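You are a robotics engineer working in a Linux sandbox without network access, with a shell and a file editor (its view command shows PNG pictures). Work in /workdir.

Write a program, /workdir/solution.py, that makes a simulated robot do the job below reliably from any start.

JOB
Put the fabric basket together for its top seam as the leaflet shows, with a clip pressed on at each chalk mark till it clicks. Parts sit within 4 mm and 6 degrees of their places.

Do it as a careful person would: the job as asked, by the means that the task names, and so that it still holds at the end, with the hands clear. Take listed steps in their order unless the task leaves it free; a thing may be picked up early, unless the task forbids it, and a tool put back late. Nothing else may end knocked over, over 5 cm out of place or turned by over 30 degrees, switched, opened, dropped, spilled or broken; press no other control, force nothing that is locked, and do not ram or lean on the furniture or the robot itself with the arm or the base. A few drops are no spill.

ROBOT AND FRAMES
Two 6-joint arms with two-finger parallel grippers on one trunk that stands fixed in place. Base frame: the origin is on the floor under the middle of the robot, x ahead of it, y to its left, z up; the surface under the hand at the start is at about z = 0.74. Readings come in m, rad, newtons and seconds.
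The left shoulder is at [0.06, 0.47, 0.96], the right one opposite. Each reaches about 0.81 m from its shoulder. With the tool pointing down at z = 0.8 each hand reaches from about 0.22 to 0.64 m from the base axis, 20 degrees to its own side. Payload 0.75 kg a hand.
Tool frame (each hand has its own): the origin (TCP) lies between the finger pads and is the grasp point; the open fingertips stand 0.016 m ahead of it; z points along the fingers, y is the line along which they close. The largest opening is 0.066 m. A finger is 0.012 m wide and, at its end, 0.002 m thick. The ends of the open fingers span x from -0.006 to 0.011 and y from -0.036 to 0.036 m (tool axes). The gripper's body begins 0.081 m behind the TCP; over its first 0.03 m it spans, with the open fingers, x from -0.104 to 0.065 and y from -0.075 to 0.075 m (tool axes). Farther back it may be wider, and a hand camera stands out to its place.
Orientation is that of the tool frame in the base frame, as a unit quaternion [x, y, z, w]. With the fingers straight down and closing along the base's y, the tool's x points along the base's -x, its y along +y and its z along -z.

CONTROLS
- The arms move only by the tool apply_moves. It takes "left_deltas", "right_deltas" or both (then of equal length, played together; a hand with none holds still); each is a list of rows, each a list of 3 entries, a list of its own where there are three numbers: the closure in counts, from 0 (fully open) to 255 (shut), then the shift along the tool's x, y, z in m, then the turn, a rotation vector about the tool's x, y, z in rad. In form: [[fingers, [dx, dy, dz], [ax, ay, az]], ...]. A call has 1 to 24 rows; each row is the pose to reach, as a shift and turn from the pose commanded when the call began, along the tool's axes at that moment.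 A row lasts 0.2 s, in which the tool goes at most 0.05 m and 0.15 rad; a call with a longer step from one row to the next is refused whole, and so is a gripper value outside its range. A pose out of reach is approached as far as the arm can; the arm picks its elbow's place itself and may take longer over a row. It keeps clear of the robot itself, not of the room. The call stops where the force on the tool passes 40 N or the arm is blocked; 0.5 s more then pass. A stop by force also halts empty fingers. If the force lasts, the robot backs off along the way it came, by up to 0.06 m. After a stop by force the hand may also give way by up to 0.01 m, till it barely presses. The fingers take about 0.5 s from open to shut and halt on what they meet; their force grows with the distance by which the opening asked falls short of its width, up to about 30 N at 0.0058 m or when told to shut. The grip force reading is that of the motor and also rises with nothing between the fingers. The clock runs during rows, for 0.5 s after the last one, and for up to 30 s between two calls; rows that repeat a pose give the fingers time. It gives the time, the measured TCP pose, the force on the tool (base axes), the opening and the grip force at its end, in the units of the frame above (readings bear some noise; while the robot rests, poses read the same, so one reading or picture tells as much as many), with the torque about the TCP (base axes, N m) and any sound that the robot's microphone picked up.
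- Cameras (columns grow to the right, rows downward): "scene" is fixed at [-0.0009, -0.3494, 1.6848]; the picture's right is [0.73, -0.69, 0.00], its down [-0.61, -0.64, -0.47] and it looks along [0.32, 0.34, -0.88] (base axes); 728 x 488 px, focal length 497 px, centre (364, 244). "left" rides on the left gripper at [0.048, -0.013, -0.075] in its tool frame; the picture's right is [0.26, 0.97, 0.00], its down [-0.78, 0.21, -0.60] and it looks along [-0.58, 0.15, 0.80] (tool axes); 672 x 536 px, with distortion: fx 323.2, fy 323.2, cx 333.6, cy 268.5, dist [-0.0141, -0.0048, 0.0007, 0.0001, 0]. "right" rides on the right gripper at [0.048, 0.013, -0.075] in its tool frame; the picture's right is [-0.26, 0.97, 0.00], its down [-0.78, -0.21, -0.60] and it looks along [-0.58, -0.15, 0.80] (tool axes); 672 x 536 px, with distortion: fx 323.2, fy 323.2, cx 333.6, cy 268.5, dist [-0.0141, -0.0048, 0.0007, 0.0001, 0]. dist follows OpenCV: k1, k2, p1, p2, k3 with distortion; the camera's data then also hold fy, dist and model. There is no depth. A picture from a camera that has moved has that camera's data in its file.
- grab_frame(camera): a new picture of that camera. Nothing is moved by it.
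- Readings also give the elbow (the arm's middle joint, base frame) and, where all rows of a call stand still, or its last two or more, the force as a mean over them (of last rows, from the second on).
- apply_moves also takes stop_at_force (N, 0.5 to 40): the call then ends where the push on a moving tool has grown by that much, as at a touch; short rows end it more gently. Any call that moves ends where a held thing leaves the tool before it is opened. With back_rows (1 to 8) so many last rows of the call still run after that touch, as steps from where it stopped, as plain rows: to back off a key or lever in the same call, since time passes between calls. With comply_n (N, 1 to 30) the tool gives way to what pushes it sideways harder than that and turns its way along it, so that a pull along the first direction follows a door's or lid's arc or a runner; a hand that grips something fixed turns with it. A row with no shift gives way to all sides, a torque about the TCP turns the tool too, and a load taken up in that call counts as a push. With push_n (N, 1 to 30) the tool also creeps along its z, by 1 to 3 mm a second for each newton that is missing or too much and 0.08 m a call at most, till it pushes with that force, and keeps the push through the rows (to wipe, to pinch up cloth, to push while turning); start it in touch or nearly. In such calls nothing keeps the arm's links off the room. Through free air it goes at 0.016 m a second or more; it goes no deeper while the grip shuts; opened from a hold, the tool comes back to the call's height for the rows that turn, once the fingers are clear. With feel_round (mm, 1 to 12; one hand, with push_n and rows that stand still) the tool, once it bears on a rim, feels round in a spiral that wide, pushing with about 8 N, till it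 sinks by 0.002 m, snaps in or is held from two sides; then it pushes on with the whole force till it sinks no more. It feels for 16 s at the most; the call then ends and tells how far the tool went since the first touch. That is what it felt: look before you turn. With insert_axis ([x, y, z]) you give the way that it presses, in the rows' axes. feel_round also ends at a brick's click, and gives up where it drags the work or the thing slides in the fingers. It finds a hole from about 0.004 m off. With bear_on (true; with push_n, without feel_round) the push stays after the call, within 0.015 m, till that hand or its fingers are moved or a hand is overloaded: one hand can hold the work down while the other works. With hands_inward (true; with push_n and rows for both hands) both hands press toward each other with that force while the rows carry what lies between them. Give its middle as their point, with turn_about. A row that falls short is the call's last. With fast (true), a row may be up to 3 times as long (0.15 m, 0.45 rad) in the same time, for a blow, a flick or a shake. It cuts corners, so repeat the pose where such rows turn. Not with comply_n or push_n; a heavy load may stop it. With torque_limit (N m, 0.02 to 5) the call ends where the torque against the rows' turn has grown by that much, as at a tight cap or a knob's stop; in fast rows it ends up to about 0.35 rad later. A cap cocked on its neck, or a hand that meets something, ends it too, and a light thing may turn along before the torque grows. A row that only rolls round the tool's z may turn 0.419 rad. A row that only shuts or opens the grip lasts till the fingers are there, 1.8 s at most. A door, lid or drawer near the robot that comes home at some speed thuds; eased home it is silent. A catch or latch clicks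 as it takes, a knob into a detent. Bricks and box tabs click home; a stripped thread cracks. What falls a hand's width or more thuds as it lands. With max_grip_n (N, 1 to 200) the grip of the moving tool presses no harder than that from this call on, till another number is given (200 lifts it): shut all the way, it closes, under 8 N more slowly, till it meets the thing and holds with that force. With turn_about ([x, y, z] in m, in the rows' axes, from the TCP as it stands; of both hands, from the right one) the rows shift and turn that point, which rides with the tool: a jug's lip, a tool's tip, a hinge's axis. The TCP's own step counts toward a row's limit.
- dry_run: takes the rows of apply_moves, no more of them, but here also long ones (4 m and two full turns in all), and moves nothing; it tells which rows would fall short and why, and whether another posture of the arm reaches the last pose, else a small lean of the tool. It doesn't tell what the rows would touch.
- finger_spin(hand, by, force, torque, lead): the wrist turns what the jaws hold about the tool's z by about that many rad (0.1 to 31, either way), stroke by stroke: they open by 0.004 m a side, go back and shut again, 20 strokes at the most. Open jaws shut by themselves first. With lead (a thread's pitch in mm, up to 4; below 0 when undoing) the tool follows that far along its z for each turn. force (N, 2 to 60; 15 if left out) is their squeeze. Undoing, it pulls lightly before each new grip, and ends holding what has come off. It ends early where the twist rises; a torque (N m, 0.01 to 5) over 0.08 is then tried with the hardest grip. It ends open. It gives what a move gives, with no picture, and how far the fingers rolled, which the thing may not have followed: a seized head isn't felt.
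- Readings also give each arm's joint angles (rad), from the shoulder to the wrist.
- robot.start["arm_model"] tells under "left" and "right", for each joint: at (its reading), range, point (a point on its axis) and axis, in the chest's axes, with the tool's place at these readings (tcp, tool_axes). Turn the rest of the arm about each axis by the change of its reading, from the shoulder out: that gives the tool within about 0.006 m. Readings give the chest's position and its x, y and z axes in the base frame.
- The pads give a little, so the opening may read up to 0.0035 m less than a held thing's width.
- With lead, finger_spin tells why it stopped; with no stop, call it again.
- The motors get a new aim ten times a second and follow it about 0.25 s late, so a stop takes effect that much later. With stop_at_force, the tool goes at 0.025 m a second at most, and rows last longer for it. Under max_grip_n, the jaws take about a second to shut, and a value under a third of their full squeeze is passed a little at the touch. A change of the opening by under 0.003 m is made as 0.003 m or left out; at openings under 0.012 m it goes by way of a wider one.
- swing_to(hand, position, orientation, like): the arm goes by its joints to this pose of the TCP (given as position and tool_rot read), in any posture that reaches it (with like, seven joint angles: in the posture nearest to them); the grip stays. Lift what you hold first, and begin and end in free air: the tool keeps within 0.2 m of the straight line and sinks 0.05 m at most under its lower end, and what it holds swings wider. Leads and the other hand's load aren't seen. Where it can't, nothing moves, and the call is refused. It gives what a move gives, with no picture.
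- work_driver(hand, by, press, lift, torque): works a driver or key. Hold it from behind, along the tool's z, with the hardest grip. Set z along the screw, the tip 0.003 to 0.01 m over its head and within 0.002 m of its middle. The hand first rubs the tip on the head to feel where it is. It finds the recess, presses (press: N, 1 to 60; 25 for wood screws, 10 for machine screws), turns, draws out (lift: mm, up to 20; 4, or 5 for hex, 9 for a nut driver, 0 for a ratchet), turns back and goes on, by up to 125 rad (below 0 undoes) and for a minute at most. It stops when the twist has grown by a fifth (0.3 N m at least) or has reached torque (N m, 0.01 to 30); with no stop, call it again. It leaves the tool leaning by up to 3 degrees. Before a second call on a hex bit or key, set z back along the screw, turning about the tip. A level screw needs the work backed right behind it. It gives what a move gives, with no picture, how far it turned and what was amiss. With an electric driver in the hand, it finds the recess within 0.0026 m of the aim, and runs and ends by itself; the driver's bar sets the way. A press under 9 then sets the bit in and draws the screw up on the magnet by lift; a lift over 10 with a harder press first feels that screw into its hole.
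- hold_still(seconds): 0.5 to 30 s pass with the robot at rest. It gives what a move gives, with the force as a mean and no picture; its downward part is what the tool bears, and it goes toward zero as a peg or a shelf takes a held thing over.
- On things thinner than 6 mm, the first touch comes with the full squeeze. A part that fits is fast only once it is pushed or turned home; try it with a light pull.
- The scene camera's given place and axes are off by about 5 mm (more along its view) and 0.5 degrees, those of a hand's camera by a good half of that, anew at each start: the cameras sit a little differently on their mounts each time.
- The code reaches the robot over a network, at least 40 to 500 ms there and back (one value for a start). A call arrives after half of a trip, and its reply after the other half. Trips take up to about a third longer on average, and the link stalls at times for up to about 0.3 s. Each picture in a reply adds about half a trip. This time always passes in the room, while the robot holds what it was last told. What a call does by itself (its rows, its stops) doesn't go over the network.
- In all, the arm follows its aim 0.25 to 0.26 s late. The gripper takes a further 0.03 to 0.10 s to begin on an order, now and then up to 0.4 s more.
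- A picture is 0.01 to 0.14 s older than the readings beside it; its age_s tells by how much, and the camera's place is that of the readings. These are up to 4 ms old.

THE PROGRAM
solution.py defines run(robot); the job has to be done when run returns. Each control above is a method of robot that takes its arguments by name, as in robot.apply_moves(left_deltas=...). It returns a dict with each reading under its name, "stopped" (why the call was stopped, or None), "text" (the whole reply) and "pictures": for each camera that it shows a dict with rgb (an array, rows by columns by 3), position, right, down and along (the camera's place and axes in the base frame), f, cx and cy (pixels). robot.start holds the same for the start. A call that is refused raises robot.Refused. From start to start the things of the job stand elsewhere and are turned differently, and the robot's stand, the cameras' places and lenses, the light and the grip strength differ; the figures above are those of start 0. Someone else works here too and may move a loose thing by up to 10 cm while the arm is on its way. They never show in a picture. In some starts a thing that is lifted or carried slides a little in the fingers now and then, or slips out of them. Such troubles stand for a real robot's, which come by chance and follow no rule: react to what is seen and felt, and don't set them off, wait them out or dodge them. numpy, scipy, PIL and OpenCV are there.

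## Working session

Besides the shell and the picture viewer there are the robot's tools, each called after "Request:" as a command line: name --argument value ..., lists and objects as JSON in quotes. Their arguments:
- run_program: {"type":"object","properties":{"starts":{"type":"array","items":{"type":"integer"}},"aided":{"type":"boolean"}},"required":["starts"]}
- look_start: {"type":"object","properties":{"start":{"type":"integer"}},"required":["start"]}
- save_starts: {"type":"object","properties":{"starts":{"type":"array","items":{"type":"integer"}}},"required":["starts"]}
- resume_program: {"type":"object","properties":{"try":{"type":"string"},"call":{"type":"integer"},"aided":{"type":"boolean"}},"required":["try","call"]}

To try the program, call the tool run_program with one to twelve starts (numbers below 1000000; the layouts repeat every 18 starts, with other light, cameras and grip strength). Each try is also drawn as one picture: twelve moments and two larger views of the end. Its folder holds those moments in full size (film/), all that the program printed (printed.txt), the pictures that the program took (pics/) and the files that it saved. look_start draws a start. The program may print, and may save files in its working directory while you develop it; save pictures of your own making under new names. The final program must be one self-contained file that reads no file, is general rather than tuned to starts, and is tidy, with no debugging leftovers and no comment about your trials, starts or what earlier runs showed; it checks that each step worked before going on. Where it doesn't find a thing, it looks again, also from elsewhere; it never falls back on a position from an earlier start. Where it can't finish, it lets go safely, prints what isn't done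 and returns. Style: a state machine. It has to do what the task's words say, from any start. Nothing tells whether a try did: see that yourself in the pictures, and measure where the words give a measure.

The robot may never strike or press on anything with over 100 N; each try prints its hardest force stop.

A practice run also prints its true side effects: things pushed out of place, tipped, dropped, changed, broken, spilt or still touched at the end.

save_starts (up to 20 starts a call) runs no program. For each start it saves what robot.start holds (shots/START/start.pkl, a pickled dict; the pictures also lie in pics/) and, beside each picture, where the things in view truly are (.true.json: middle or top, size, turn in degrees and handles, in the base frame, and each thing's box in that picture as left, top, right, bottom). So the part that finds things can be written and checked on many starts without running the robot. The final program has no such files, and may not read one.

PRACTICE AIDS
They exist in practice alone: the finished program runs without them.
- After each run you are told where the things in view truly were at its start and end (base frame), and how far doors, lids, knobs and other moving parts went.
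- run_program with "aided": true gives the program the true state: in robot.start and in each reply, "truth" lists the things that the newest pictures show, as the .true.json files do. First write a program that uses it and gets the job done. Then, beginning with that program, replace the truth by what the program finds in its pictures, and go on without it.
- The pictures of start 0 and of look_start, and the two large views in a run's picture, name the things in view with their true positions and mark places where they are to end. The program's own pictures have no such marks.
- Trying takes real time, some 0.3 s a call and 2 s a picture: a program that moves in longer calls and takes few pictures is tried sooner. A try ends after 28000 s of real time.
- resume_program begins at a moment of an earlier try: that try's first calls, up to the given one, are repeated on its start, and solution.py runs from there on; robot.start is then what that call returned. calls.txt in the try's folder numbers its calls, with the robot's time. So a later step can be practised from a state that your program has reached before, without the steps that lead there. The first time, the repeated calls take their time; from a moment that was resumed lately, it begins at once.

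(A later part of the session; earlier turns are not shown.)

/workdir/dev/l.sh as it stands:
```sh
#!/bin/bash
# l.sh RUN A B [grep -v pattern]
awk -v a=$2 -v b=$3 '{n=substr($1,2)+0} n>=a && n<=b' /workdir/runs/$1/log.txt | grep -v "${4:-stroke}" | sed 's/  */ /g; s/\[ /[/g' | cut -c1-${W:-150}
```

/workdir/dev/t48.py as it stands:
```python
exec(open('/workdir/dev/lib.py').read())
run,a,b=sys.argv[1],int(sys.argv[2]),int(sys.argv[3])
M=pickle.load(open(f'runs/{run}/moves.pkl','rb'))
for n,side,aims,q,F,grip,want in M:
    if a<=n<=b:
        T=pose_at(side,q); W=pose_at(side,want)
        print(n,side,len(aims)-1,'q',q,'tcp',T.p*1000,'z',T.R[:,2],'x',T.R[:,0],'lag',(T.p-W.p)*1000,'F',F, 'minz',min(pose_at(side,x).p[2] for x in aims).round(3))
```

Request:
run_program --starts '[54,55,56,57,58,59,60,62,64,66,68,70]' --aided true

```text
start 54: the program ran to its end; ended at 1185 s after 526 calls; force stops 0; side effects: none; picture: runs/038_start54/film.png
truly, at the start (base frame, m): basket shell middle [0.435, 0.065, 0.79], turned -92.0 degrees; striped lining middle [0.47, 0.367, 0.796], turned -99.0 degrees; base pad middle [0.322, 0.39, 0.765], turned -99.0 degrees; long stiffener middle [0.523, -0.148, 0.794], turned -90.0 degrees; short stiffener middle [0.522, -0.3, 0.777], turned -90.0 degrees; basket handle middle [0.419, -0.138, 0.8], turned -90.0 degrees; long stiffener middle [0.473, -0.148, 0.794], turned -90.0 degrees; short stiffener middle [0.472, -0.3, 0.777], turned -90.0 degrees; basket handle middle [0.419, -0.282, 0.8], turned -90.0 degrees; binding clip middle [0.325, 0.012, 0.749], turned -173.0 degrees; binding clip middle [0.335, -0.157, 0.764], turned 87.0 degrees; binding clip middle [0.359, -0.24, 0.769], turned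 -90.0 degrees; binding clip middle [0.367, -0.354, 0.764], turned 47.0 degrees; binding clip middle [0.245, -0.09, 0.756], turned -21.0 degrees; binding clip middle [0.25, -0.223, 0.756], turned 94.0 degrees; binding clip middle [0.279, -0.244, 0.764], turned -5.0 degrees
truly, at the end (base frame, m): basket shell middle [0.454, -0.469, 0.79], turned 179.0 degrees; striped lining middle [0.454, -0.468, 0.792], turned 179.0 degrees; base pad middle [0.452, -0.469, 0.765], turned -1.0 degrees; long stiffener middle [0.453, -0.534, 0.79], turned 179.0 degrees; basket handle middle [0.365, -0.466, 0.854], turned -91.0 degrees; long stiffener middle [0.454, -0.403, 0.79], turned -1.0 degrees; short stiffener middle [0.543, -0.469, 0.773], turned -91.0 degrees; basket handle middle [0.545, -0.469, 0.854], turned -91.0 degrees; binding clip middle [0.518, -0.405, 0.838], turned 179.0 degrees; binding clip middle [0.434, -0.403, 0.838], turned 179.0 degrees; binding clip middle [0.474, -0.534, 0.838], turned 179.0 degrees; binding clip middle [0.476, -0.404, 0.838], turned -1.0 degrees; binding clip middle [0.392, -0.403, 0.838], turned 180.0 degrees; binding clip middle [0.516, -0.535, 0.838], turned 179.0 degrees; binding clip middle [0.432, -0.534, 0.838], turned 179.0 degrees; basket parts board middle [0.397, 0.378, 0.744], turned -99.0 degrees

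start 55: the program ran to its end; ended at 956 s after 404 calls; force stops 0; side effects: none; picture: runs/038_start55/film.png
truly, at the start (base frame, m): basket shell middle [0.415, 0.081, 0.79], turned -77.0 degrees; striped lining middle [0.517, 0.458, 0.796], turned 120.0 degrees; base pad middle [0.334, 0.374, 0.765], turned -89.0 degrees; long stiffener middle [0.523, -0.148, 0.794], turned -90.0 degrees; short stiffener middle [0.522, -0.3, 0.777], turned -90.0 degrees; basket handle middle [0.419, -0.138, 0.8], turned -90.0 degrees; long stiffener middle [0.473, -0.148, 0.794], turned -90.0 degrees; short stiffener middle [0.472, -0.3, 0.777], turned -90.0 degrees; basket handle middle [0.419, -0.282, 0.8], turned -90.0 degrees; binding clip middle [0.391, -0.085, 0.764], turned 34.0 degrees; binding clip middle [0.359, -0.18, 0.769], turned -90.0 degrees; binding clip middle [0.359, -0.24, 0.769], turned -90.0 degrees; binding clip middle [0.386, -0.314, 0.764], turned 15.0 degrees; binding clip middle [0.338, -0.126, 0.764], turned -26.0 degrees; binding clip middle [0.317, -0.21, 0.764], turned -76.0 degrees; binding clip middle [0.299, -0.24, 0.769], turned -90.0 degrees
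truly, at the end (base frame, m): basket shell middle [0.398, -0.373, 0.812], turned 83.0 degrees; striped lining middle [0.398, -0.374, 0.814], turned 83.0 degrees; base pad middle [0.399, -0.367, 0.788], turned 83.0 degrees; long stiffener middle [0.462, -0.383, 0.811], turned -97.0 degrees; basket handle middle [0.472, -0.171, 0.761], turned -80.0 degrees; long stiffener middle [0.333, -0.366, 0.813], turned 83.0 degrees; basket handle middle [0.407, -0.303, 0.895], turned -7.0 degrees; binding clip middle [0.344, -0.039, 0.764], turned 15.0 degrees; binding clip middle [0.283, -0.119, 0.769], turned -109.0 degrees; binding clip middle [0.264, -0.176, 0.769], turned -109.0 degrees; binding clip middle [0.265, -0.255, 0.764], turned -4.0 degrees; binding clip middle [0.28, -0.061, 0.764], turned -45.0 degrees; binding clip middle [0.233, -0.134, 0.764], turned -95.0 degrees; binding clip middle [0.207, -0.157, 0.769], turned -109.0 degrees; binding clip middle [0.335, -0.381, 0.747], turned 84.0 degrees; basket parts board middle [0.41, 0.375, 0.744], turned -89.0 degrees
Setback in check_insert: the pad sat too high
Setback in lower_sheet: the long stiffener has missed its gap
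Setback in lower_sheet: it does not go in
Setback in lower_sheet: stopped in row 11 (right hand): the force on the tool changed by as much as was asked; the commanded pose now lies on the row's line, as far along as the tool got
Setback in put_sheet: the basket is not where it was
Setback in find_basket: the shell is not found
Setback in put_sheet: the basket is not where it was
Setback in find_basket: the shell is not found
Setback in find_basket: the shell is not found
Setback in put_sheet: the basket is not where it was
Setback in find_basket: the shell is not found
Not done: handle, clip, clip, clip, clip, clip, clip, clip, clip

start 56: the program ran to its end; ended at 1180 s after 549 calls; force stops 0; side effects: none; picture: runs/038_start56/film.png
truly, at the start (base frame, m): basket shell middle [0.48, 0.038, 0.79], turned -73.0 degrees; striped lining middle [0.566, 0.418, 0.796], turned 138.0 degrees; base pad middle [0.379, 0.324, 0.765], turned -88.0 degrees; long stiffener middle [0.573, -0.198, 0.794], turned -90.0 degrees; short stiffener middle [0.572, -0.35, 0.777], turned -90.0 degrees; basket handle middle [0.469, -0.188, 0.8], turned -90.0 degrees; long stiffener middle [0.523, -0.198, 0.794], turned -90.0 degrees; short stiffener middle [0.522, -0.35, 0.777], turned -90.0 degrees; basket handle middle [0.469, -0.332, 0.8], turned -90.0 degrees; binding clip middle [0.38, -0.143, 0.764], turned -95.0 degrees; binding clip middle [0.409, -0.23, 0.769], turned -90.0 degrees; binding clip middle [0.409, -0.29, 0.769], turned -90.0 degrees; binding clip middle [0.375, -0.361, 0.764], turned 151.0 degrees; binding clip middle [0.322, -0.127, 0.764], turned 158.0 degrees; binding clip middle [0.319, -0.228, 0.764], turned -168.0 degrees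; binding clip middle [0.292, -0.294, 0.749], turned -92.0 degrees
truly, at the end (base frame, m): basket shell middle [0.445, -0.52, 0.79], turned 0.0 degrees; striped lining middle [0.445, -0.52, 0.792], turned 180.0 degrees; base pad middle [0.445, -0.518, 0.765], turned 0.0 degrees; long stiffener middle [0.446, -0.585, 0.79], turned 180.0 degrees; short stiffener middle [0.355, -0.521, 0.773], turned -90.0 degrees; basket handle middle [0.356, -0.519, 0.854], turned -90.0 degrees; long stiffener middle [0.446, -0.455, 0.79], turned 0.0 degrees; basket handle middle [0.536, -0.52, 0.854], turned -90.0 degrees; binding clip middle [0.466, -0.455, 0.838], turned 180.0 degrees; binding clip middle [0.382, -0.455, 0.838], turned 180.0 degrees; binding clip middle [0.466, -0.585, 0.838], turned 0.0 degrees; binding clip middle [0.424, -0.585, 0.838], turned 0.0 degrees; binding clip middle [0.508, -0.455, 0.838], turned -1.0 degrees; binding clip middle [0.424, -0.455, 0.838], turned 0.0 degrees; binding clip middle [0.508, -0.586, 0.838], turned -180.0 degrees; binding clip middle [0.382, -0.585, 0.838], turned 179.0 degrees

start 57: the program ran to its end; ended at 302 s after 139 calls; force stops 0; side effects: none; picture: runs/038_start57/film.png
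truly, at the start (base frame, m): basket shell middle [0.44, 0.083, 0.79], turned -84.0 degrees; striped lining middle [0.49, 0.365, 0.796], turned -94.0 degrees; base pad middle [0.301, 0.312, 0.765], turned -103.0 degrees; long stiffener middle [0.523, -0.148, 0.794], turned -90.0 degrees; short stiffener middle [0.522, -0.3, 0.777], turned -90.0 degrees; basket handle middle [0.419, -0.138, 0.8], turned -90.0 degrees; long stiffener middle [0.473, -0.148, 0.794], turned -90.0 degrees; short stiffener middle [0.472, -0.3, 0.777], turned -90.0 degrees; basket handle middle [0.419, -0.282, 0.8], turned -90.0 degrees; binding clip middle [0.433, -0.039, 0.747], turned -86.0 degrees; binding clip middle [0.376, -0.163, 0.764], turned 92.0 degrees; binding clip middle [0.359, -0.24, 0.769], turned -90.0 degrees; binding clip middle [0.393, -0.305, 0.764], turned -20.0 degrees; binding clip middle [0.296, -0.015, 0.747], turned 164.0 degrees; binding clip middle [0.325, -0.196, 0.764], turned 14.0 degrees; binding clip middle [0.279, -0.213, 0.764], turned -127.0 degrees
truly, at the end (base frame, m): basket shell middle [0.438, 0.083, 0.79], turned -84.0 degrees; striped lining middle [0.438, 0.082, 0.792], turned -84.0 degrees; base pad middle [0.44, 0.075, 0.809], turned 96.0 degrees; long stiffener middle [0.523, -0.148, 0.794], turned -90.0 degrees; short stiffener middle [0.522, -0.3, 0.777], turned -90.0 degrees; basket handle middle [0.419, -0.138, 0.8], turned -90.0 degrees; long stiffener middle [0.473, -0.148, 0.794], turned -90.0 degrees; short stiffener middle [0.472, -0.3, 0.777], turned -90.0 degrees; basket handle middle [0.419, -0.282, 0.8], turned -90.0 degrees; binding clip middle [0.433, -0.039, 0.747], turned -86.0 degrees; binding clip middle [0.376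, -0.163, 0.764], turned 92.0 degrees; binding clip middle [0.359, -0.24, 0.769], turned -90.0 degrees; binding clip middle [0.393, -0.305, 0.764], turned -20.0 degrees; binding clip middle [0.296, -0.015, 0.747], turned 164.0 degrees; binding clip middle [0.325, -0.196, 0.764], turned 14.0 degrees; binding clip middle [0.279, -0.213, 0.764], turned -127.0 degrees
Setback in take_insert: the lining is no longer there
Setback in lower_lining: it does not go in
Setback in lower_lining: it does not go in
Setback in check_insert: the pad is not seen in the shell
Setback in check_insert: the pad is not seen in the shell
Setback in check_insert: the pad is not seen in the shell
Setback in check_insert: the pad is not seen in the shell
Setback in check_insert: the pad is not seen in the shell
Setback in check_insert: the pad is not seen in the shell
Setback in check_insert: the pad is not seen in the shell
Setback in check_insert: the pad is not seen in the shell
Setback in check_insert: the pad is not seen in the shell
Not done: pad, long stiffener, long stiffener, short stiffener, short stiffener, handle, handle, clip, clip, clip, clip, clip, clip, clip, clip

start 58: the program ran to its end; ended at 1018 s after 514 calls; force stops 0; side effects: none; picture: runs/038_start58/film.png
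truly, at the start (base frame, m): basket shell middle [0.496, 0.075, 0.79], turned -76.0 degrees; striped lining middle [0.571, 0.364, 0.796], turned -93.0 degrees; base pad middle [0.422, 0.372, 0.765], turned -93.0 degrees; long stiffener middle [0.623, -0.148, 0.794], turned -90.0 degrees; short stiffener middle [0.622, -0.3, 0.777], turned -90.0 degrees; basket handle middle [0.519, -0.138, 0.8], turned -90.0 degrees; long stiffener middle [0.573, -0.148, 0.794], turned -90.0 degrees; short stiffener middle [0.572, -0.3, 0.777], turned -90.0 degrees; basket handle middle [0.519, -0.282, 0.8], turned -90.0 degrees; binding clip middle [0.46, -0.078, 0.764], turned -126.0 degrees; binding clip middle [0.459, -0.18, 0.769], turned -90.0 degrees; binding clip middle [0.459, -0.24, 0.769], turned -90.0 degrees; binding clip middle [0.439, -0.27, 0.764], turned -6.0 degrees; binding clip middle [0.333, -0.074, 0.756], turned -166.0 degrees; binding clip middle [0.419, -0.15, 0.764], turned 92.0 degrees; binding clip middle [0.376, -0.198, 0.764], turned -93.0 degrees
truly, at the end (base frame, m): basket shell middle [0.457, -0.47, 0.79], turned -179.0 degrees; striped lining middle [0.457, -0.47, 0.792], turned -179.0 degrees; base pad middle [0.456, -0.472, 0.765], turned 1.0 degrees; long stiffener middle [0.459, -0.535, 0.79], turned 1.0 degrees; short stiffener middle [0.367, -0.471, 0.773], turned 91.0 degrees; basket handle middle [0.366, -0.471, 0.854], turned 91.0 degrees; long stiffener middle [0.455, -0.405, 0.79], turned 1.0 degrees; basket handle middle [0.548, -0.468, 0.854], turned -89.0 degrees; binding clip middle [0.477, -0.405, 0.838], turned -179.0 degrees; binding clip middle [0.521, -0.534, 0.838], turned -179.0 degrees; binding clip middle [0.479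, -0.535, 0.838], turned 1.0 degrees; binding clip middle [0.519, -0.404, 0.838], turned 1.0 degrees; binding clip middle [0.435, -0.406, 0.838], turned 1.0 degrees; binding clip middle [0.393, -0.406, 0.838], turned 1.0 degrees; binding clip middle [0.437, -0.536, 0.838], turned 0.0 degrees; basket parts board middle [0.497, 0.368, 0.744], turned -93.0 degrees

start 59: the program ran to its end; ended at 1367 s after 637 calls; force stops 0; side effects: none; picture: runs/038_start59/film.png
truly, at the start (base frame, m): basket shell middle [0.488, 0.072, 0.79], turned -96.0 degrees; striped lining middle [0.579, 0.353, 0.796], turned -70.0 degrees; base pad middle [0.415, 0.352, 0.765], turned -89.0 degrees; long stiffener middle [0.623, -0.148, 0.794], turned -90.0 degrees; short stiffener middle [0.622, -0.3, 0.777], turned -90.0 degrees; basket handle middle [0.519, -0.138, 0.8], turned -90.0 degrees; long stiffener middle [0.573, -0.148, 0.794], turned -90.0 degrees; short stiffener middle [0.572, -0.3, 0.777], turned -90.0 degrees; basket handle middle [0.519, -0.282, 0.8], turned -90.0 degrees; binding clip middle [0.419, -0.041, 0.749], turned -8.0 degrees; binding clip middle [0.415, -0.158, 0.764], turned 161.0 degrees; binding clip middle [0.459, -0.24, 0.769], turned -90.0 degrees; binding clip middle [0.4, -0.346, 0.764], turned 162.0 degrees; binding clip middle [0.344, -0.044, 0.756], turned -108.0 degrees; binding clip middle [0.339, -0.182, 0.756], turned 92.0 degrees; binding clip middle [0.38, -0.206, 0.764], turned -1.0 degrees
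truly, at the end (base frame, m): basket shell middle [0.435, -0.468, 0.79], turned 179.0 degrees; striped lining middle [0.435, -0.467, 0.792], turned 179.0 degrees; base pad middle [0.434, -0.466, 0.765], turned -1.0 degrees; long stiffener middle [0.435, -0.533, 0.79], turned -1.0 degrees; short stiffener middle [0.345, -0.467, 0.773], turned -91.0 degrees; basket handle middle [0.344, -0.467, 0.854], turned 89.0 degrees; long stiffener middle [0.437, -0.403, 0.79], turned -1.0 degrees; short stiffener middle [0.525, -0.469, 0.773], turned -91.0 degrees; basket handle middle [0.525, -0.469, 0.854], turned -91.0 degrees; binding clip middle [0.457, -0.403, 0.838], turned -1.0 degrees; binding clip middle [0.415, -0.402, 0.838], turned -1.0 degrees; binding clip middle [0.455, -0.533, 0.838], turned 179.0 degrees; binding clip middle [0.371, -0.532, 0.838], turned -2.0 degrees; binding clip middle [0.499, -0.404, 0.838], turned 178.0 degrees; binding clip middle [0.373, -0.401, 0.838], turned -1.0 degrees; binding clip middle [0.497, -0.534, 0.838], turned -1.0 degrees
Setback in check_insert: the pad sat too high
Setback in lower_sheet: it does not go in
Setback in lower_sheet: the handle has missed its gap
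Setback in press_clip: the clip does not come over its mark

start 60: the program ran to its end; ended at 1546 s after 768 calls; force stops 1, the hardest at 42 N; side effects: none; picture: runs/038_start60/film.png
truly, at the start (base frame, m): basket shell middle [0.507, 0.08, 0.79], turned -90.0 degrees; striped lining middle [0.582, 0.353, 0.796], turned -88.0 degrees; base pad middle [0.415, 0.32, 0.765], turned -88.0 degrees; long stiffener middle [0.623, -0.148, 0.794], turned -90.0 degrees; short stiffener middle [0.622, -0.3, 0.777], turned -90.0 degrees; basket handle middle [0.519, -0.138, 0.8], turned -90.0 degrees; long stiffener middle [0.573, -0.148, 0.794], turned -90.0 degrees; short stiffener middle [0.572, -0.3, 0.777], turned -90.0 degrees; basket handle middle [0.519, -0.282, 0.8], turned -90.0 degrees; binding clip middle [0.48, -0.132, 0.764], turned -97.0 degrees; binding clip middle [0.459, -0.24, 0.769], turned -90.0 degrees; binding clip middle [0.436, -0.31, 0.764], turned 20.0 degrees; binding clip middle [0.43, -0.019, 0.748], turned 3.0 degrees; binding clip middle [0.343, -0.172, 0.749], turned -60.0 degrees; binding clip middle [0.366, -0.219, 0.764], turned 135.0 degrees; binding clip middle [0.34, -0.281, 0.756], turned 42.0 degrees
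truly, at the end (base frame, m): basket shell middle [0.441, -0.467, 0.79], turned 179.0 degrees; striped lining middle [0.441, -0.467, 0.792], turned 179.0 degrees; base pad middle [0.44, -0.468, 0.765], turned 179.0 degrees; long stiffener middle [0.44, -0.533, 0.79], turned -1.0 degrees; basket handle middle [0.35, -0.465, 0.854], turned 89.0 degrees; long stiffener middle [0.441, -0.403, 0.79], turned -1.0 degrees; basket handle middle [0.532, -0.468, 0.854], turned -91.0 degrees; binding clip middle [0.379, -0.401, 0.838], turned 0.0 degrees; binding clip middle [0.503, -0.533, 0.838], turned 179.0 degrees; binding clip middle [0.461, -0.533, 0.838], turned 179.0 degrees; binding clip middle [0.377, -0.531, 0.838], turned -2.0 degrees; binding clip middle [0.421, -0.402, 0.838], turned -1.0 degrees; binding clip middle [0.505, -0.403, 0.838], turned -1.0 degrees; binding clip middle [0.463, -0.402, 0.838], turned 180.0 degrees; binding clip middle [0.419, -0.532, 0.838], turned -1.0 degrees; basket parts board middle [0.508, 0.351, 0.744], turned -88.0 degrees
Setback in check_insert: the pad sat too high
Setback in lower_sheet: it does not go in
Setback in rest_clip: stopped in row 8 (right hand): the force on the tool passed its limit at 42 N (the readings are from after the stop); the commanded pose is now the measured one
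Setback in rest_clip: something is in the way
Setback in take_clip: the clip is no longer there

start 62: the program ran to its end; ended at 1029 s after 535 calls; force stops 0; side effects: none; picture: runs/038_start62/film.png
truly, at the start (base frame, m): basket shell middle [0.435, 0.094, 0.79], turned -72.0 degrees; striped lining middle [0.519, 0.454, 0.796], turned 77.0 degrees; base pad middle [0.331, 0.37, 0.765], turned -90.0 degrees; long stiffener middle [0.521, -0.148, 0.794], turned -90.0 degrees; short stiffener middle [0.522, -0.3, 0.777], turned -90.0 degrees; basket handle middle [0.419, -0.138, 0.8], turned -90.0 degrees; long stiffener middle [0.471, -0.148, 0.794], turned -90.0 degrees; short stiffener middle [0.472, -0.3, 0.777], turned -90.0 degrees; basket handle middle [0.419, -0.282, 0.8], turned -90.0 degrees; binding clip middle [0.379, -0.068, 0.764], turned 139.0 degrees; binding clip middle [0.343, -0.174, 0.764], turned 75.0 degrees; binding clip middle [0.359, -0.24, 0.769], turned -90.0 degrees; binding clip middle [0.393, -0.342, 0.764], turned 18.0 degrees; binding clip middle [0.248, -0.077, 0.756], turned -175.0 degrees; binding clip middle [0.282, -0.139, 0.764], turned -35.0 degrees; binding clip middle [0.282, -0.3, 0.764], turned -69.0 degrees
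truly, at the end (base frame, m): basket shell middle [0.478, -0.472, 0.79], turned -1.0 degrees; striped lining middle [0.478, -0.471, 0.792], turned 179.0 degrees; base pad middle [0.477, -0.47, 0.765], turned 179.0 degrees; long stiffener middle [0.477, -0.536, 0.79], turned 179.0 degrees; basket handle middle [0.387, -0.468, 0.854], turned -91.0 degrees; long stiffener middle [0.48, -0.406, 0.79], turned -1.0 degrees; basket handle middle [0.566, -0.473, 0.854], turned -91.0 degrees; binding clip middle [0.5, -0.407, 0.838], turned -1.0 degrees; binding clip middle [0.416, -0.405, 0.838], turned 179.0 degrees; binding clip middle [0.497, -0.537, 0.838], turned 178.0 degrees; binding clip middle [0.413, -0.535, 0.838], turned -2.0 degrees; binding clip middle [0.542, -0.408, 0.838], turned 179.0 degrees; binding clip middle [0.458, -0.406, 0.838], turned -2.0 degrees; binding clip middle [0.539, -0.538, 0.838], turned -2.0 degrees; binding clip middle [0.455, -0.536, 0.838], turned -2.0 degrees; basket parts board middle [0.407, 0.37, 0.744], turned -90.0 degrees
Setback in press_clip: the basket is not where it was

start 64: the program ran to its end; ended at 1021 s after 499 calls; force stops 0; side effects: none; picture: runs/038_start64/film.png
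truly, at the start (base frame, m): basket shell middle [0.45, 0.068, 0.79], turned -91.0 degrees; striped lining middle [0.532, 0.357, 0.796], turned -90.0 degrees; base pad middle [0.382, 0.355, 0.765], turned -90.0 degrees; long stiffener middle [0.573, -0.148, 0.794], turned -90.0 degrees; short stiffener middle [0.572, -0.3, 0.777], turned -90.0 degrees; basket handle middle [0.469, -0.138, 0.8], turned -90.0 degrees; long stiffener middle [0.523, -0.148, 0.794], turned -90.0 degrees; short stiffener middle [0.522, -0.3, 0.777], turned -90.0 degrees; basket handle middle [0.469, -0.282, 0.8], turned -90.0 degrees; binding clip middle [0.443, -0.105, 0.764], turned -166.0 degrees; binding clip middle [0.433, -0.154, 0.764], turned 112.0 degrees; binding clip middle [0.409, -0.24, 0.769], turned -90.0 degrees; binding clip middle [0.395, -0.345, 0.764], turned 13.0 degrees; binding clip middle [0.344, -0.072, 0.764], turned 3.0 degrees; binding clip middle [0.285, -0.149, 0.756], turned 101.0 degrees; binding clip middle [0.374, -0.309, 0.764], turned 5.0 degrees
truly, at the end (base frame, m): basket shell middle [0.451, -0.469, 0.79], turned 178.0 degrees; striped lining middle [0.451, -0.468, 0.792], turned 178.0 degrees; base pad middle [0.451, -0.468, 0.765], turned -2.0 degrees; long stiffener middle [0.45, -0.533, 0.79], turned -2.0 degrees; basket handle middle [0.361, -0.466, 0.854], turned -91.0 degrees; long stiffener middle [0.454, -0.404, 0.79], turned 178.0 degrees; basket handle middle [0.54, -0.47, 0.854], turned -92.0 degrees; binding clip middle [0.474, -0.404, 0.838], turned -2.0 degrees; binding clip middle [0.39, -0.402, 0.838], turned -2.0 degrees; binding clip middle [0.47, -0.534, 0.838], turned 178.0 degrees; binding clip middle [0.386, -0.532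, 0.838], turned -2.0 degrees; binding clip middle [0.516, -0.405, 0.838], turned -2.0 degrees; binding clip middle [0.432, -0.403, 0.838], turned -2.0 degrees; binding clip middle [0.512, -0.536, 0.838], turned -2.0 degrees; binding clip middle [0.428, -0.533, 0.838], turned -2.0 degrees; basket parts board middle [0.458, 0.356, 0.744], turned -90.0 degrees
Setback in check_insert: the pad sat too high

start 66: the program ran to its end; ended at 1768 s after 892 calls; force stops 0; side effects: none; picture: runs/038_start66/film.png
truly, at the start (base frame, m): basket shell middle [0.411, 0.062, 0.79], turned -94.0 degrees; striped lining middle [0.495, 0.444, 0.796], turned 87.0 degrees; base pad middle [0.325, 0.384, 0.765], turned -100.0 degrees; long stiffener middle [0.523, -0.148, 0.794], turned -90.0 degrees; short stiffener middle [0.522, -0.3, 0.777], turned -90.0 degrees; basket handle middle [0.419, -0.138, 0.8], turned -90.0 degrees; long stiffener middle [0.473, -0.148, 0.794], turned -90.0 degrees; short stiffener middle [0.472, -0.3, 0.777], turned -90.0 degrees; basket handle middle [0.419, -0.282, 0.8], turned -90.0 degrees; binding clip middle [0.443, -0.075, 0.764], turned -93.0 degrees; binding clip middle [0.359, -0.18, 0.769], turned -90.0 degrees; binding clip middle [0.359, -0.24, 0.769], turned -90.0 degrees; binding clip middle [0.386, -0.335, 0.764], turned -76.0 degrees; binding clip middle [0.222, -0.019, 0.749], turned -137.0 degrees; binding clip middle [0.283, -0.154, 0.764], turned -50.0 degrees; binding clip middle [0.325, -0.216, 0.764], turned 61.0 degrees
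truly, at the end (base frame, m): basket shell middle [0.456, -0.468, 0.79], turned 178.0 degrees; striped lining middle [0.456, -0.468, 0.792], turned -2.0 degrees; base pad middle [0.457, -0.469, 0.765], turned 178.0 degrees; long stiffener middle [0.453, -0.533, 0.79], turned 177.0 degrees; basket handle middle [0.367, -0.464, 0.854], turned -92.0 degrees; long stiffener middle [0.459, -0.403, 0.79], turned -2.0 degrees; basket handle middle [0.547, -0.471, 0.854], turned -92.0 degrees; binding clip middle [0.48, -0.404, 0.838], turned 177.0 degrees; binding clip middle [0.396, -0.401, 0.838], turned -2.0 degrees; binding clip middle [0.474, -0.534, 0.838], turned 177.0 degrees; binding clip middle [0.39, -0.531, 0.838], turned 178.0 degrees; binding clip middle [0.438, -0.403, 0.838], turned 178.0 degrees; binding clip middle [0.516, -0.536, 0.838], turned -2.0 degrees; binding clip middle [0.432, -0.533, 0.838], turned -2.0 degrees; basket parts board middle [0.4, 0.37, 0.744], turned -100.0 degrees; basket parts board middle [0.406, -0.21, 0.756], turned -90.0 degrees
Setback in check_insert: the pad sat too high
Not done: clip

start 68: the program ran to its end; ended at 409 s after 195 calls; force stops 0; side effects: none; picture: runs/038_start68/film.png
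truly, at the start (base frame, m): basket shell middle [0.482, 0.047, 0.79], turned -90.0 degrees; striped lining middle [0.521, 0.313, 0.796], turned -92.0 degrees; base pad middle [0.371, 0.319, 0.765], turned -92.0 degrees; long stiffener middle [0.573, -0.198, 0.794], turned -90.0 degrees; short stiffener middle [0.572, -0.35, 0.777], turned -90.0 degrees; basket handle middle [0.469, -0.188, 0.8], turned -90.0 degrees; long stiffener middle [0.523, -0.198, 0.794], turned -90.0 degrees; short stiffener middle [0.522, -0.35, 0.777], turned -90.0 degrees; basket handle middle [0.469, -0.332, 0.8], turned -90.0 degrees; binding clip middle [0.392, -0.165, 0.764], turned 85.0 degrees; binding clip middle [0.409, -0.23, 0.769], turned -90.0 degrees; binding clip middle [0.409, -0.29, 0.769], turned -90.0 degrees; binding clip middle [0.492, -0.349, 0.764], turned 76.0 degrees; binding clip middle [0.349, -0.17, 0.769], turned -90.0 degrees; binding clip middle [0.325, -0.227, 0.764], turned 145.0 degrees; binding clip middle [0.292, -0.304, 0.749], turned 81.0 degrees
truly, at the end (base frame, m): basket shell middle [0.47, -0.524, 0.79], turned -1.0 degrees; striped lining middle [0.47, -0.524, 0.792], turned 0.0 degrees; base pad middle [0.471, -0.523, 0.765], turned 180.0 degrees; long stiffener middle [0.573, -0.198, 0.794], turned -90.0 degrees; short stiffener middle [0.572, -0.35, 0.777], turned -90.0 degrees; basket handle middle [0.469, -0.188, 0.8], turned -90.0 degrees; long stiffener middle [0.529, -0.224, 0.798], turned -71.0 degrees; short stiffener middle [0.521, -0.352, 0.777], turned -90.0 degrees; basket handle middle [0.469, -0.332, 0.8], turned -90.0 degrees; binding clip middle [0.392, -0.165, 0.764], turned 85.0 degrees; binding clip middle [0.409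, -0.23, 0.769], turned -90.0 degrees; binding clip middle [0.409, -0.29, 0.769], turned -90.0 degrees; binding clip middle [0.492, -0.349, 0.764], turned 76.0 degrees; binding clip middle [0.349, -0.17, 0.769], turned -90.0 degrees; binding clip middle [0.325, -0.227, 0.764], turned 145.0 degrees; binding clip middle [0.292, -0.304, 0.749], turned 81.0 degrees
Setback in lower_sheet: stopped in row 17 (right hand): the force on the tool changed by as much as was asked; the commanded pose now lies on the row's line, as far along as the tool got
Setback in put_sheet: the part does not hang in the hand as it should
Setback in put_sheet: the part does not hang in the hand as it should
Setback in put_sheet: the part does not hang in the hand as it should
Setback in put_sheet: the part does not hang in the hand as it should
Setback in put_sheet: the part does not hang in the hand as it should
Setback in put_sheet: the part does not hang in the hand as it should
Setback in put_sheet: the part does not hang in the hand as it should
Setback in put_sheet: the part does not hang in the hand as it should
Not done: long stiffener, long stiffener, short stiffener, short stiffener, handle, handle, clip, clip, clip, clip, clip, clip, clip, clip

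start 70: the program ran to its end; ended at 1686 s after 774 calls; force stops 0; side effects: none; picture: runs/038_start70/film.png
truly, at the start (base frame, m): basket shell middle [0.485, 0.013, 0.79], turned -77.0 degrees; striped lining middle [0.531, 0.32, 0.796], turned -90.0 degrees; base pad middle [0.366, 0.41, 0.765], turned -67.0 degrees; long stiffener middle [0.573, -0.198, 0.794], turned -90.0 degrees; short stiffener middle [0.572, -0.35, 0.777], turned -90.0 degrees; basket handle middle [0.469, -0.188, 0.8], turned -90.0 degrees; long stiffener middle [0.523, -0.198, 0.794], turned -90.0 degrees; short stiffener middle [0.522, -0.35, 0.777], turned -90.0 degrees; basket handle middle [0.469, -0.332, 0.8], turned -90.0 degrees; binding clip middle [0.431, -0.179, 0.764], turned 59.0 degrees; binding clip middle [0.379, -0.242, 0.764], turned 93.0 degrees; binding clip middle [0.409, -0.29, 0.769], turned -90.0 degrees; binding clip middle [0.409, -0.35, 0.769], turned -90.0 degrees; binding clip middle [0.304, -0.037, 0.749], turned -170.0 degrees; binding clip middle [0.324, -0.259, 0.764], turned 151.0 degrees; binding clip middle [0.316, -0.326, 0.764], turned 172.0 degrees
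truly, at the end (base frame, m): basket shell middle [0.446, -0.515, 0.79], turned -2.0 degrees; striped lining middle [0.447, -0.515, 0.792], turned -2.0 degrees; base pad middle [0.447, -0.513, 0.765], turned 178.0 degrees; long stiffener middle [0.445, -0.58, 0.79], turned 178.0 degrees; short stiffener middle [0.357, -0.512, 0.773], turned -92.0 degrees; basket handle middle [0.357, -0.511, 0.854], turned -92.0 degrees; long stiffener middle [0.449, -0.45, 0.79], turned -2.0 degrees; basket handle middle [0.537, -0.517, 0.854], turned -92.0 degrees; binding clip middle [0.426, -0.179, 0.764], turned 58.0 degrees; binding clip middle [0.373, -0.242, 0.764], turned 92.0 degrees; binding clip middle [0.403, -0.29, 0.769], turned -91.0 degrees; binding clip middle [0.304, -0.037, 0.749], turned -170.0 degrees; binding clip middle [0.318, -0.258, 0.764], turned 150.0 degrees; binding clip middle [0.277, -0.321, 0.756], turned 28.0 degrees; binding clip middle [0.431, -0.072, 0.749], turned 106.0 degrees; basket parts board middle [0.457, 0.32, 0.744], turned -90.0 degrees
Setback in lower_sheet: it does not go in
Not done: clip, clip, clip, clip, clip, clip, clip
```

```bash
cd /workdir; grep -n "SETBACK" runs/038_start55/log.txt | cut -c1-100; n=$(grep "SETBACK in lower_sheet: it does" runs/038_start55/log.txt | head -1 | sed 's/\[\([0-9]*\)\].*/\1/'); W=150 dev/l.sh 038_start55 $((n-22)) $((n+40)) "stroke\|TRUE"
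```

```text
79:[81] SETBACK in check_insert: the pad sat too high
137:[142] SETBACK in lower_sheet: the long stiffener has missed its gap
332:[305] SETBACK in lower_sheet: it does not go in
351:[319] SETBACK in lower_sheet: stopped in row 11 (right hand): the force on the tool changed by a
355:[322] SETBACK in put_sheet: the basket is not where it was
366:[339] SETBACK in find_basket: the shell is not found
370:[341] SETBACK in put_sheet: the basket is not where it was
382:[358] SETBACK in find_basket: the shell is not found
393:[374] SETBACK in find_basket: the shell is not found
397:[376] SETBACK in put_sheet: the basket is not where it was
408:[393] SETBACK in find_basket: the shell is not found
[283] STATE check_sheet t=649
[285] basket 0.87 150 [-2.34 0.08 0.46] rot [-0.13 -0.01 -0.26]
[285] check 0.80 81 [0.05 0.04 2.7 ] rot [0.22 -0.56 -0.01]
[285] STATE take_sheet t=652
[287] rack 0.95 215 [-0.29 -0.19 0.09] rot [0.02 0.34 -0.14]
[287] sheet 0.83 105 [0.35 -0.56 0.91] rot [-0.51 0.02 0.12]
[291] grasp [16. 0. 98.44] rot [180. -0. 0.] [-1.2 1.58 -2.23] rot [-0.06 -0.2 -0.38] 0.0015
[292] lifted [-1.26 0.47 -4.13] [0.9 1.5 -4.9]
[292] STATE put_sheet t=671
[294] basket 0.94 192 [0.03 -0.22 1.06] rot [0.11 -0.01 0.22]
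[294] in hand 1.00 61 [0.41 -0.61 0.69] rot [-0.32 -0.15 0.11]
[299] in hand 0.98 61 [-0.29 0.17 0.46] rot [0.04 0. 0.11]
[299] gap 0.77 153 [0.25 -0.75 0. ]
[301] gap 0.76 83 [0.25 -0.25 0. ]
[301] miss [3.97 -0.4 -2.74]
[301] STATE lower_sheet t=689
[302] sink [-0.26 -0.05 -0.19] [-0.85 -0.38 1.1 ] [0.2 0.8 1.7]
[305] sink [1.34 2.16 1.96] [1.06 -5.45 10.5 ] [0. 1.9 7.2]
[305] SETBACK in lower_sheet: it does not go in
[305] STATE recover t=701
[306] STATE put_sheet t=703
[308] basket 0.83 169 [-0.14 -0.98 1.4 ] rot [-0.01 0.09 -0.02]
[308] in hand 0.94 51 [-5.77 -0.54 2.02] rot [-0.32 2.67 0.19]
[311] in hand 0.98 50 [-0.49 0.18 0.17] rot [0.1 0.5 0.1]
[311] gap 0.80 219 [0. -0.25 -0. ]
[313] gap 0.81 118 [0.25 0. 0. ]
[313] miss [3.11 0.03 -3.11]
[313] STATE lower_sheet t=714
[314] sink [-0.36 -0.1 0.28] [2.62 -0.68 1.01] [1. -0.4 2.5]
[317] sink [0.5 1.43 1.02] [-1.26 -6.05 7.31] [1. 0.5 6.5]
[318] gap 0.85 113 [-0.25 0.25 0. ]
[318] in hand 0.62 23 [-2.31 -0.52 0.82] rot [-0.27 1.12 0.08]
[318] miss [-3.07 1.15 19. ]
[319] ## stopped in row 11 (right hand): the force on the tool changed by as much as was asked; the commanded pose now lies on the row's line, as far 
[319] SETBACK in lower_sheet: stopped in row 11 (right hand): the force on the tool changed by as much as was asked; the commanded pose now lies on th
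[319] STATE recover t=731
[320] STATE put_sheet t=733
[322] basket 0.14 27 [-0.73 -12.22 -0.02] rot [0.06 0. 0.12]
[322] SETBACK in put_sheet: the basket is not where it was
[322] STATE recover t=735
[323] STATE find_basket t=738
[325] locate shell 0 0.06 11 [489.22 -464.64 739.96] yaw 0.5 lean [-0. 0.]
[327] locate shell 1 0.32 101 [371.18 -427.04 733.26] yaw -38.9 lean [-0.95 -1.07]
[329] locate shell 2 0.31 94 [565.36 -351.23 739.59] yaw -48.9 lean [-0.84 1.19]
[331] locate shell 3 0.44 140 [371.27 -300.21 739.98] yaw -79.2 lean [-1.1 -0.21]
[333] locate shell 4 0.02 4 [493.54 -469.42 740.24] yaw -1.3 lean [0.01 -0.08]
[335] locate shell 5 0.42 92 [490.34 -445.67 741.89] yaw -59.0 lean [-0.06 -0.65]
[337] locate shell 6 0.05 8 [488.79 -452.36 739.14] yaw 0.3 lean [-0. 0.08]
[339] locate shell 7 0.03 6 [493.56 -471.35 740.37] yaw -1.5 lean [0.02 -0.1 ]
[339] SETBACK in find_basket: the shell is not found
[339] STATE recover t=784
[339] STATE put_sheet t=784
[341] basket 0.04 7 [0.82 2.37 0.13] rot [-0.06 0.01 0.51]
[341] SETBACK in put_sheet: the basket is not where it was
[341] STATE recover t=790
[342] STATE find_basket t=793
[344] locate shell 0 0.06 10 [503.67 -469.5 740.42] yaw -0.8 lean [0.17 -0.07]
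```

```bash
cd /workdir; r=runs/038_start55; python3 dev/mont.py -c 3 -s 0.45 $r/d0301_over.jpg $r/d0308_held.jpg $r/d0313_over.jpg $r/d0318_over.jpg $r/d0322_basket.jpg $r/d0325_shell.jpg; python3 dev/t48.py 038_start55 312 324; W=150 dev/l.sh 038_start55 283 340 | grep TRUE
```

```text
312 right 7 q [ 0.12  0.04  1.92 -0.06  1.16  1.67] tcp [ 412.2 -440.2  943.8] z [ 0.03 -0.05 -1.  ] x [-0.04  1.   -0.05] lag [-0.   -0.16  0.03] F [ 0.8 -0.1  2.4] minz 0.942
314 right 6 q [ 0.12  0.05  1.94 -0.06  1.14  1.67] tcp [ 411.9 -440.1  936. ] z [ 0.03 -0.05 -1.  ] x [-0.04  1.   -0.05] lag [-0.36 -0.12  0.28] F [ 1.  -0.4  2.5] minz 0.934
315 right 4 q [ 0.13  0.06  1.94 -0.06  1.13  1.68] tcp [ 411.4 -436.8  933.7] z [ 0.02 -0.05 -1.  ] x [-0.04  1.   -0.06] lag [-0.91 -1.7  -1.01] F [-2.9 -1.1  0.5] minz 0.934
316 right 24 q [ 0.14  0.07  1.95 -0.06  1.1   1.69] tcp [ 413.  -433.4  923.8] z [ 0.03 -0.05 -1.  ] x [-0.05  1.   -0.06] lag [ 0.63  1.62 -0.75] F [0.4 0.  3.2] minz 0.923
317 right 3 q [ 0.14  0.07  1.96 -0.07  1.09  1.69] tcp [ 412.9 -433.5  921.7] z [ 0.03 -0.05 -1.  ] x [-0.05  1.   -0.06] lag [0.5  1.49 1.08] F [1.  0.5 6.5] minz 0.919
319 right 11 q [0.05 0.08 2.   0.05 1.02 1.55] tcp [ 413.1 -444.6  907.6] z [ 0.04  0.04 -1.  ] x [-0.05  1.    0.04] lag [1.31 2.23 6.17] F [-1.7  0.8  3.3] minz 0.899
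320 right 4 q [0.05 0.05 1.94 0.04 1.13 1.55] tcp [ 411.6 -444.8  933.5] z [ 0.02  0.04 -1.  ] x [-0.05  1.    0.04] lag [-1.29 -0.03 -4.28] F [ 1.7 -0.2 -7.2] minz 0.908
321 right 5 q [ 0.1   0.15  1.72 -0.06  1.26  1.65] tcp [ 450.7 -440.6  957.6] z [ 0.01 -0.06 -1.  ] x [-0.04  1.   -0.06] lag [-0.17 -0.06 -3.08] F [ 0.8  0.7 -0.4] minz 0.944
323 right 4 q [ 0.11  0.13  1.66 -0.06  1.36  1.65] tcp [ 449.6 -440.2  984.2] z [-0.   -0.06 -1.  ] x [-0.04  1.   -0.06] lag [-1.02  0.49 -6.59] F [ 1.2 -0.7 -6.9] minz 0.954
324 right 15 q [ 0.07  0.04  1.78 -0.02  1.3   0.01] tcp [ 423.9 -446.9  982.4] z [ 0.01 -0.02 -1.  ] x [-1.   -0.07 -0.01] lag [-1.   -0.54 -5.79] F [ 7.4  0.2 -2.9] minz 0.99
[285] TRUE basket shell [0.5, -0.466, 0.79] -1.0 0 [0.74, 0.84]
[285] TRUE long stiffener [0.5, -0.53, 0.79] 179.0 1 [0.744, 0.836]
[285] TRUE short stiffener [0.41, -0.465, 0.773] -91.0 0 [0.744, 0.802]
[285] TRUE basket handle [0.419, -0.138, 0.8] -90.0 0 [0.748, 0.852]
[285] TRUE long stiffener [0.502, -0.4, 0.79] -1.0 0 [0.744, 0.836]
[285] TRUE short stiffener [0.59, -0.467, 0.773] -90.0 0 [0.744, 0.802]
[285] TRUE basket handle [0.591, -0.467, 0.854] -91.0 1 [0.802, 0.906]
```

View /workdir/v/a.png

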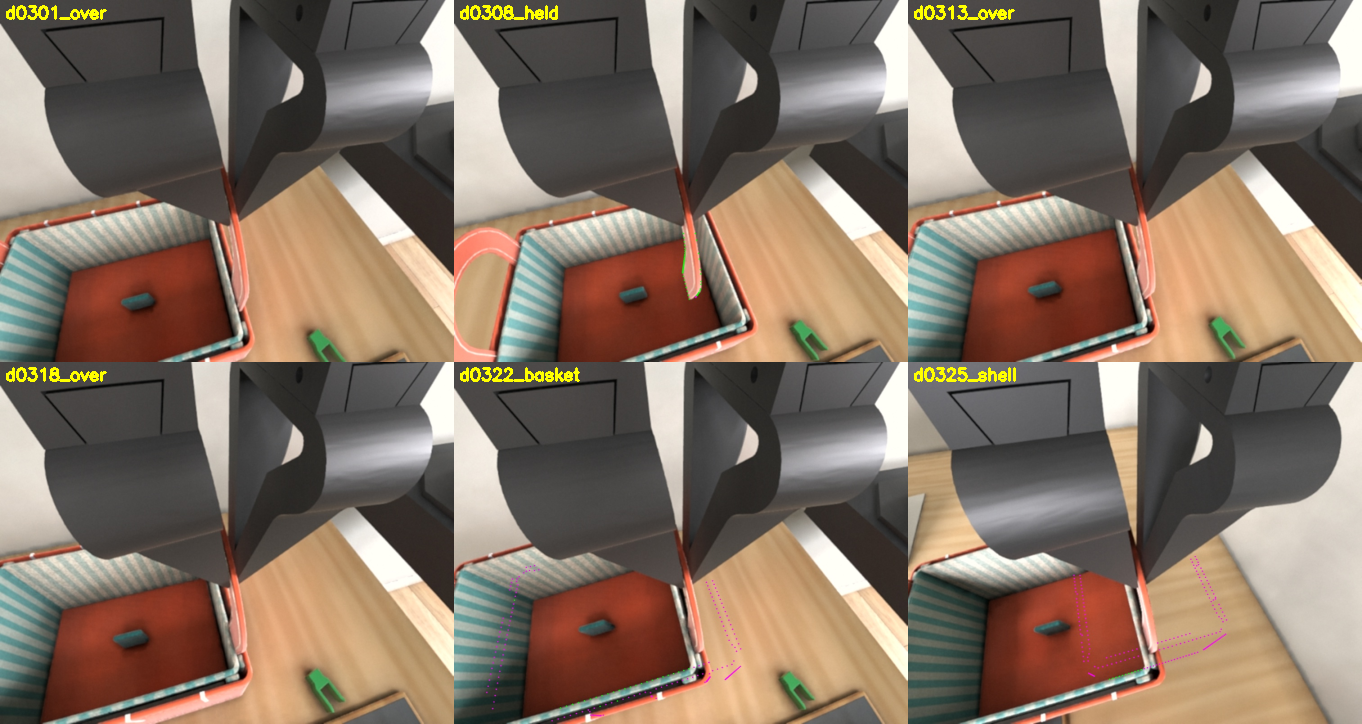

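```bash
cd /workdir; cat > /tmp/peek.py <<'E'
import numpy as np, cv2
def run(robot):
    for c in ('scene','right'):
        r = robot.grab_frame(camera=c)
        for t in r['truth']:
            if 'clip' not in t['name']: print(c, t['name'], t['centre'], t['yaw'], t['tilt'], t['foot_top_z'], t.get('size'))
    print(r.get('right_position'))
E
cp /tmp/peek.py solution.py
```

```text
(no output)
```

Request:
resume_program --try "038_start55" --call 319 --aided true

```text
start 55: the program ran to its end; ended at 732 s after 2 calls; force stops 0; side effects: basket handle0 is still touched; picture: runs/039_start55/film.png
truly, at the start (base frame, m): basket shell middle [0.415, 0.081, 0.79], turned -77.0 degrees; striped lining middle [0.517, 0.458, 0.796], turned 120.0 degrees; base pad middle [0.334, 0.374, 0.765], turned -89.0 degrees; long stiffener middle [0.523, -0.148, 0.794], turned -90.0 degrees; short stiffener middle [0.522, -0.3, 0.777], turned -90.0 degrees; basket handle middle [0.419, -0.138, 0.8], turned -90.0 degrees; long stiffener middle [0.473, -0.148, 0.794], turned -90.0 degrees; short stiffener middle [0.472, -0.3, 0.777], turned -90.0 degrees; basket handle middle [0.419, -0.282, 0.8], turned -90.0 degrees; binding clip middle [0.391, -0.085, 0.764], turned 34.0 degrees; binding clip middle [0.359, -0.18, 0.769], turned -90.0 degrees; binding clip middle [0.359, -0.24, 0.769], turned -90.0 degrees; binding clip middle [0.386, -0.314, 0.764], turned 15.0 degrees; binding clip middle [0.338, -0.126, 0.764], turned -26.0 degrees; binding clip middle [0.317, -0.21, 0.764], turned -76.0 degrees; binding clip middle [0.299, -0.24, 0.769], turned -90.0 degrees
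truly, at the end (base frame, m): basket shell middle [0.501, -0.467, 0.79], turned 0.0 degrees; striped lining middle [0.501, -0.467, 0.792], turned 0.0 degrees; base pad middle [0.502, -0.467, 0.765], turned -1.0 degrees; basket handle middle [0.412, -0.464, 0.863], turned -91.0 degrees; long stiffener middle [0.501, -0.401, 0.79], turned 0.0 degrees; short stiffener middle [0.591, -0.467, 0.773], turned -90.0 degrees; basket handle middle [0.591, -0.467, 0.854], turned -91.0 degrees; binding clip middle [0.391, -0.085, 0.764], turned 34.0 degrees; binding clip middle [0.359, -0.18, 0.769], turned -90.0 degrees; binding clip middle [0.359, -0.24, 0.769], turned -90.0 degrees; binding clip middle [0.386, -0.314, 0.764], turned 15.0 degrees; binding clip middle [0.338, -0.126, 0.764], turned -26.0 degrees; binding clip middle [0.317, -0.21, 0.764], turned -76.0 degrees; binding clip middle [0.299, -0.24, 0.769], turned -90.0 degrees; binding clip middle [0.335, -0.378, 0.747], turned 106.0 degrees; basket parts board middle [0.407, -0.21, 0.756], turned -90.0 degrees
scene basket shell [0.5, -0.467, 0.79] 0.0 0 [0.74, 0.84] [0.19, 0.14, 0.1]
scene striped lining [0.501, -0.467, 0.792] 0.0 0 [0.744, 0.84] [0.183, 0.133, 0.096]
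scene base pad [0.502, -0.467, 0.765] 0.0 0 [0.748, 0.782] [0.167, 0.117, 0.034]
scene long stiffener [0.5, -0.532, 0.79] 179.0 0 [0.744, 0.836] [0.154, 0.002, 0.092]
scene short stiffener [0.411, -0.466, 0.773] -90.0 0 [0.744, 0.802] [0.104, 0.002, 0.058]
scene basket handle [0.412, -0.464, 0.863] -91.0 5 [0.807, 0.919] [0.104, 0.002, 0.104]
scene long stiffener [0.501, -0.401, 0.79] 0.0 0 [0.744, 0.836] [0.154, 0.002, 0.092]
scene short stiffener [0.591, -0.467, 0.773] -90.0 0 [0.744, 0.802] [0.104, 0.002, 0.058]
scene basket handle [0.591, -0.467, 0.854] -90.0 0 [0.802, 0.906] [0.104, 0.002, 0.104]
right basket shell [0.501, -0.467, 0.79] 0.0 0 [0.74, 0.84] [0.19, 0.14, 0.1]
right striped lining [0.501, -0.467, 0.792] 0.0 0 [0.744, 0.84] [0.183, 0.133, 0.096]
right base pad [0.502, -0.467, 0.765] -1.0 0 [0.748, 0.782] [0.167, 0.117, 0.034]
right basket handle [0.412, -0.464, 0.863] -91.0 5 [0.807, 0.919] [0.104, 0.002, 0.104]
right long stiffener [0.501, -0.401, 0.79] 0.0 0 [0.744, 0.836] [0.154, 0.002, 0.092]
right short stiffener [0.591, -0.467, 0.773] -90.0 0 [0.744, 0.802] [0.104, 0.002, 0.058]
right basket handle [0.591, -0.467, 0.854] -91.0 0 [0.802, 0.906] [0.104, 0.002, 0.104]
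right basket parts board [0.407, -0.21, 0.756] -90.0 0 [0.74, 0.772] [0.29, 0.29, 0.032]
None
```

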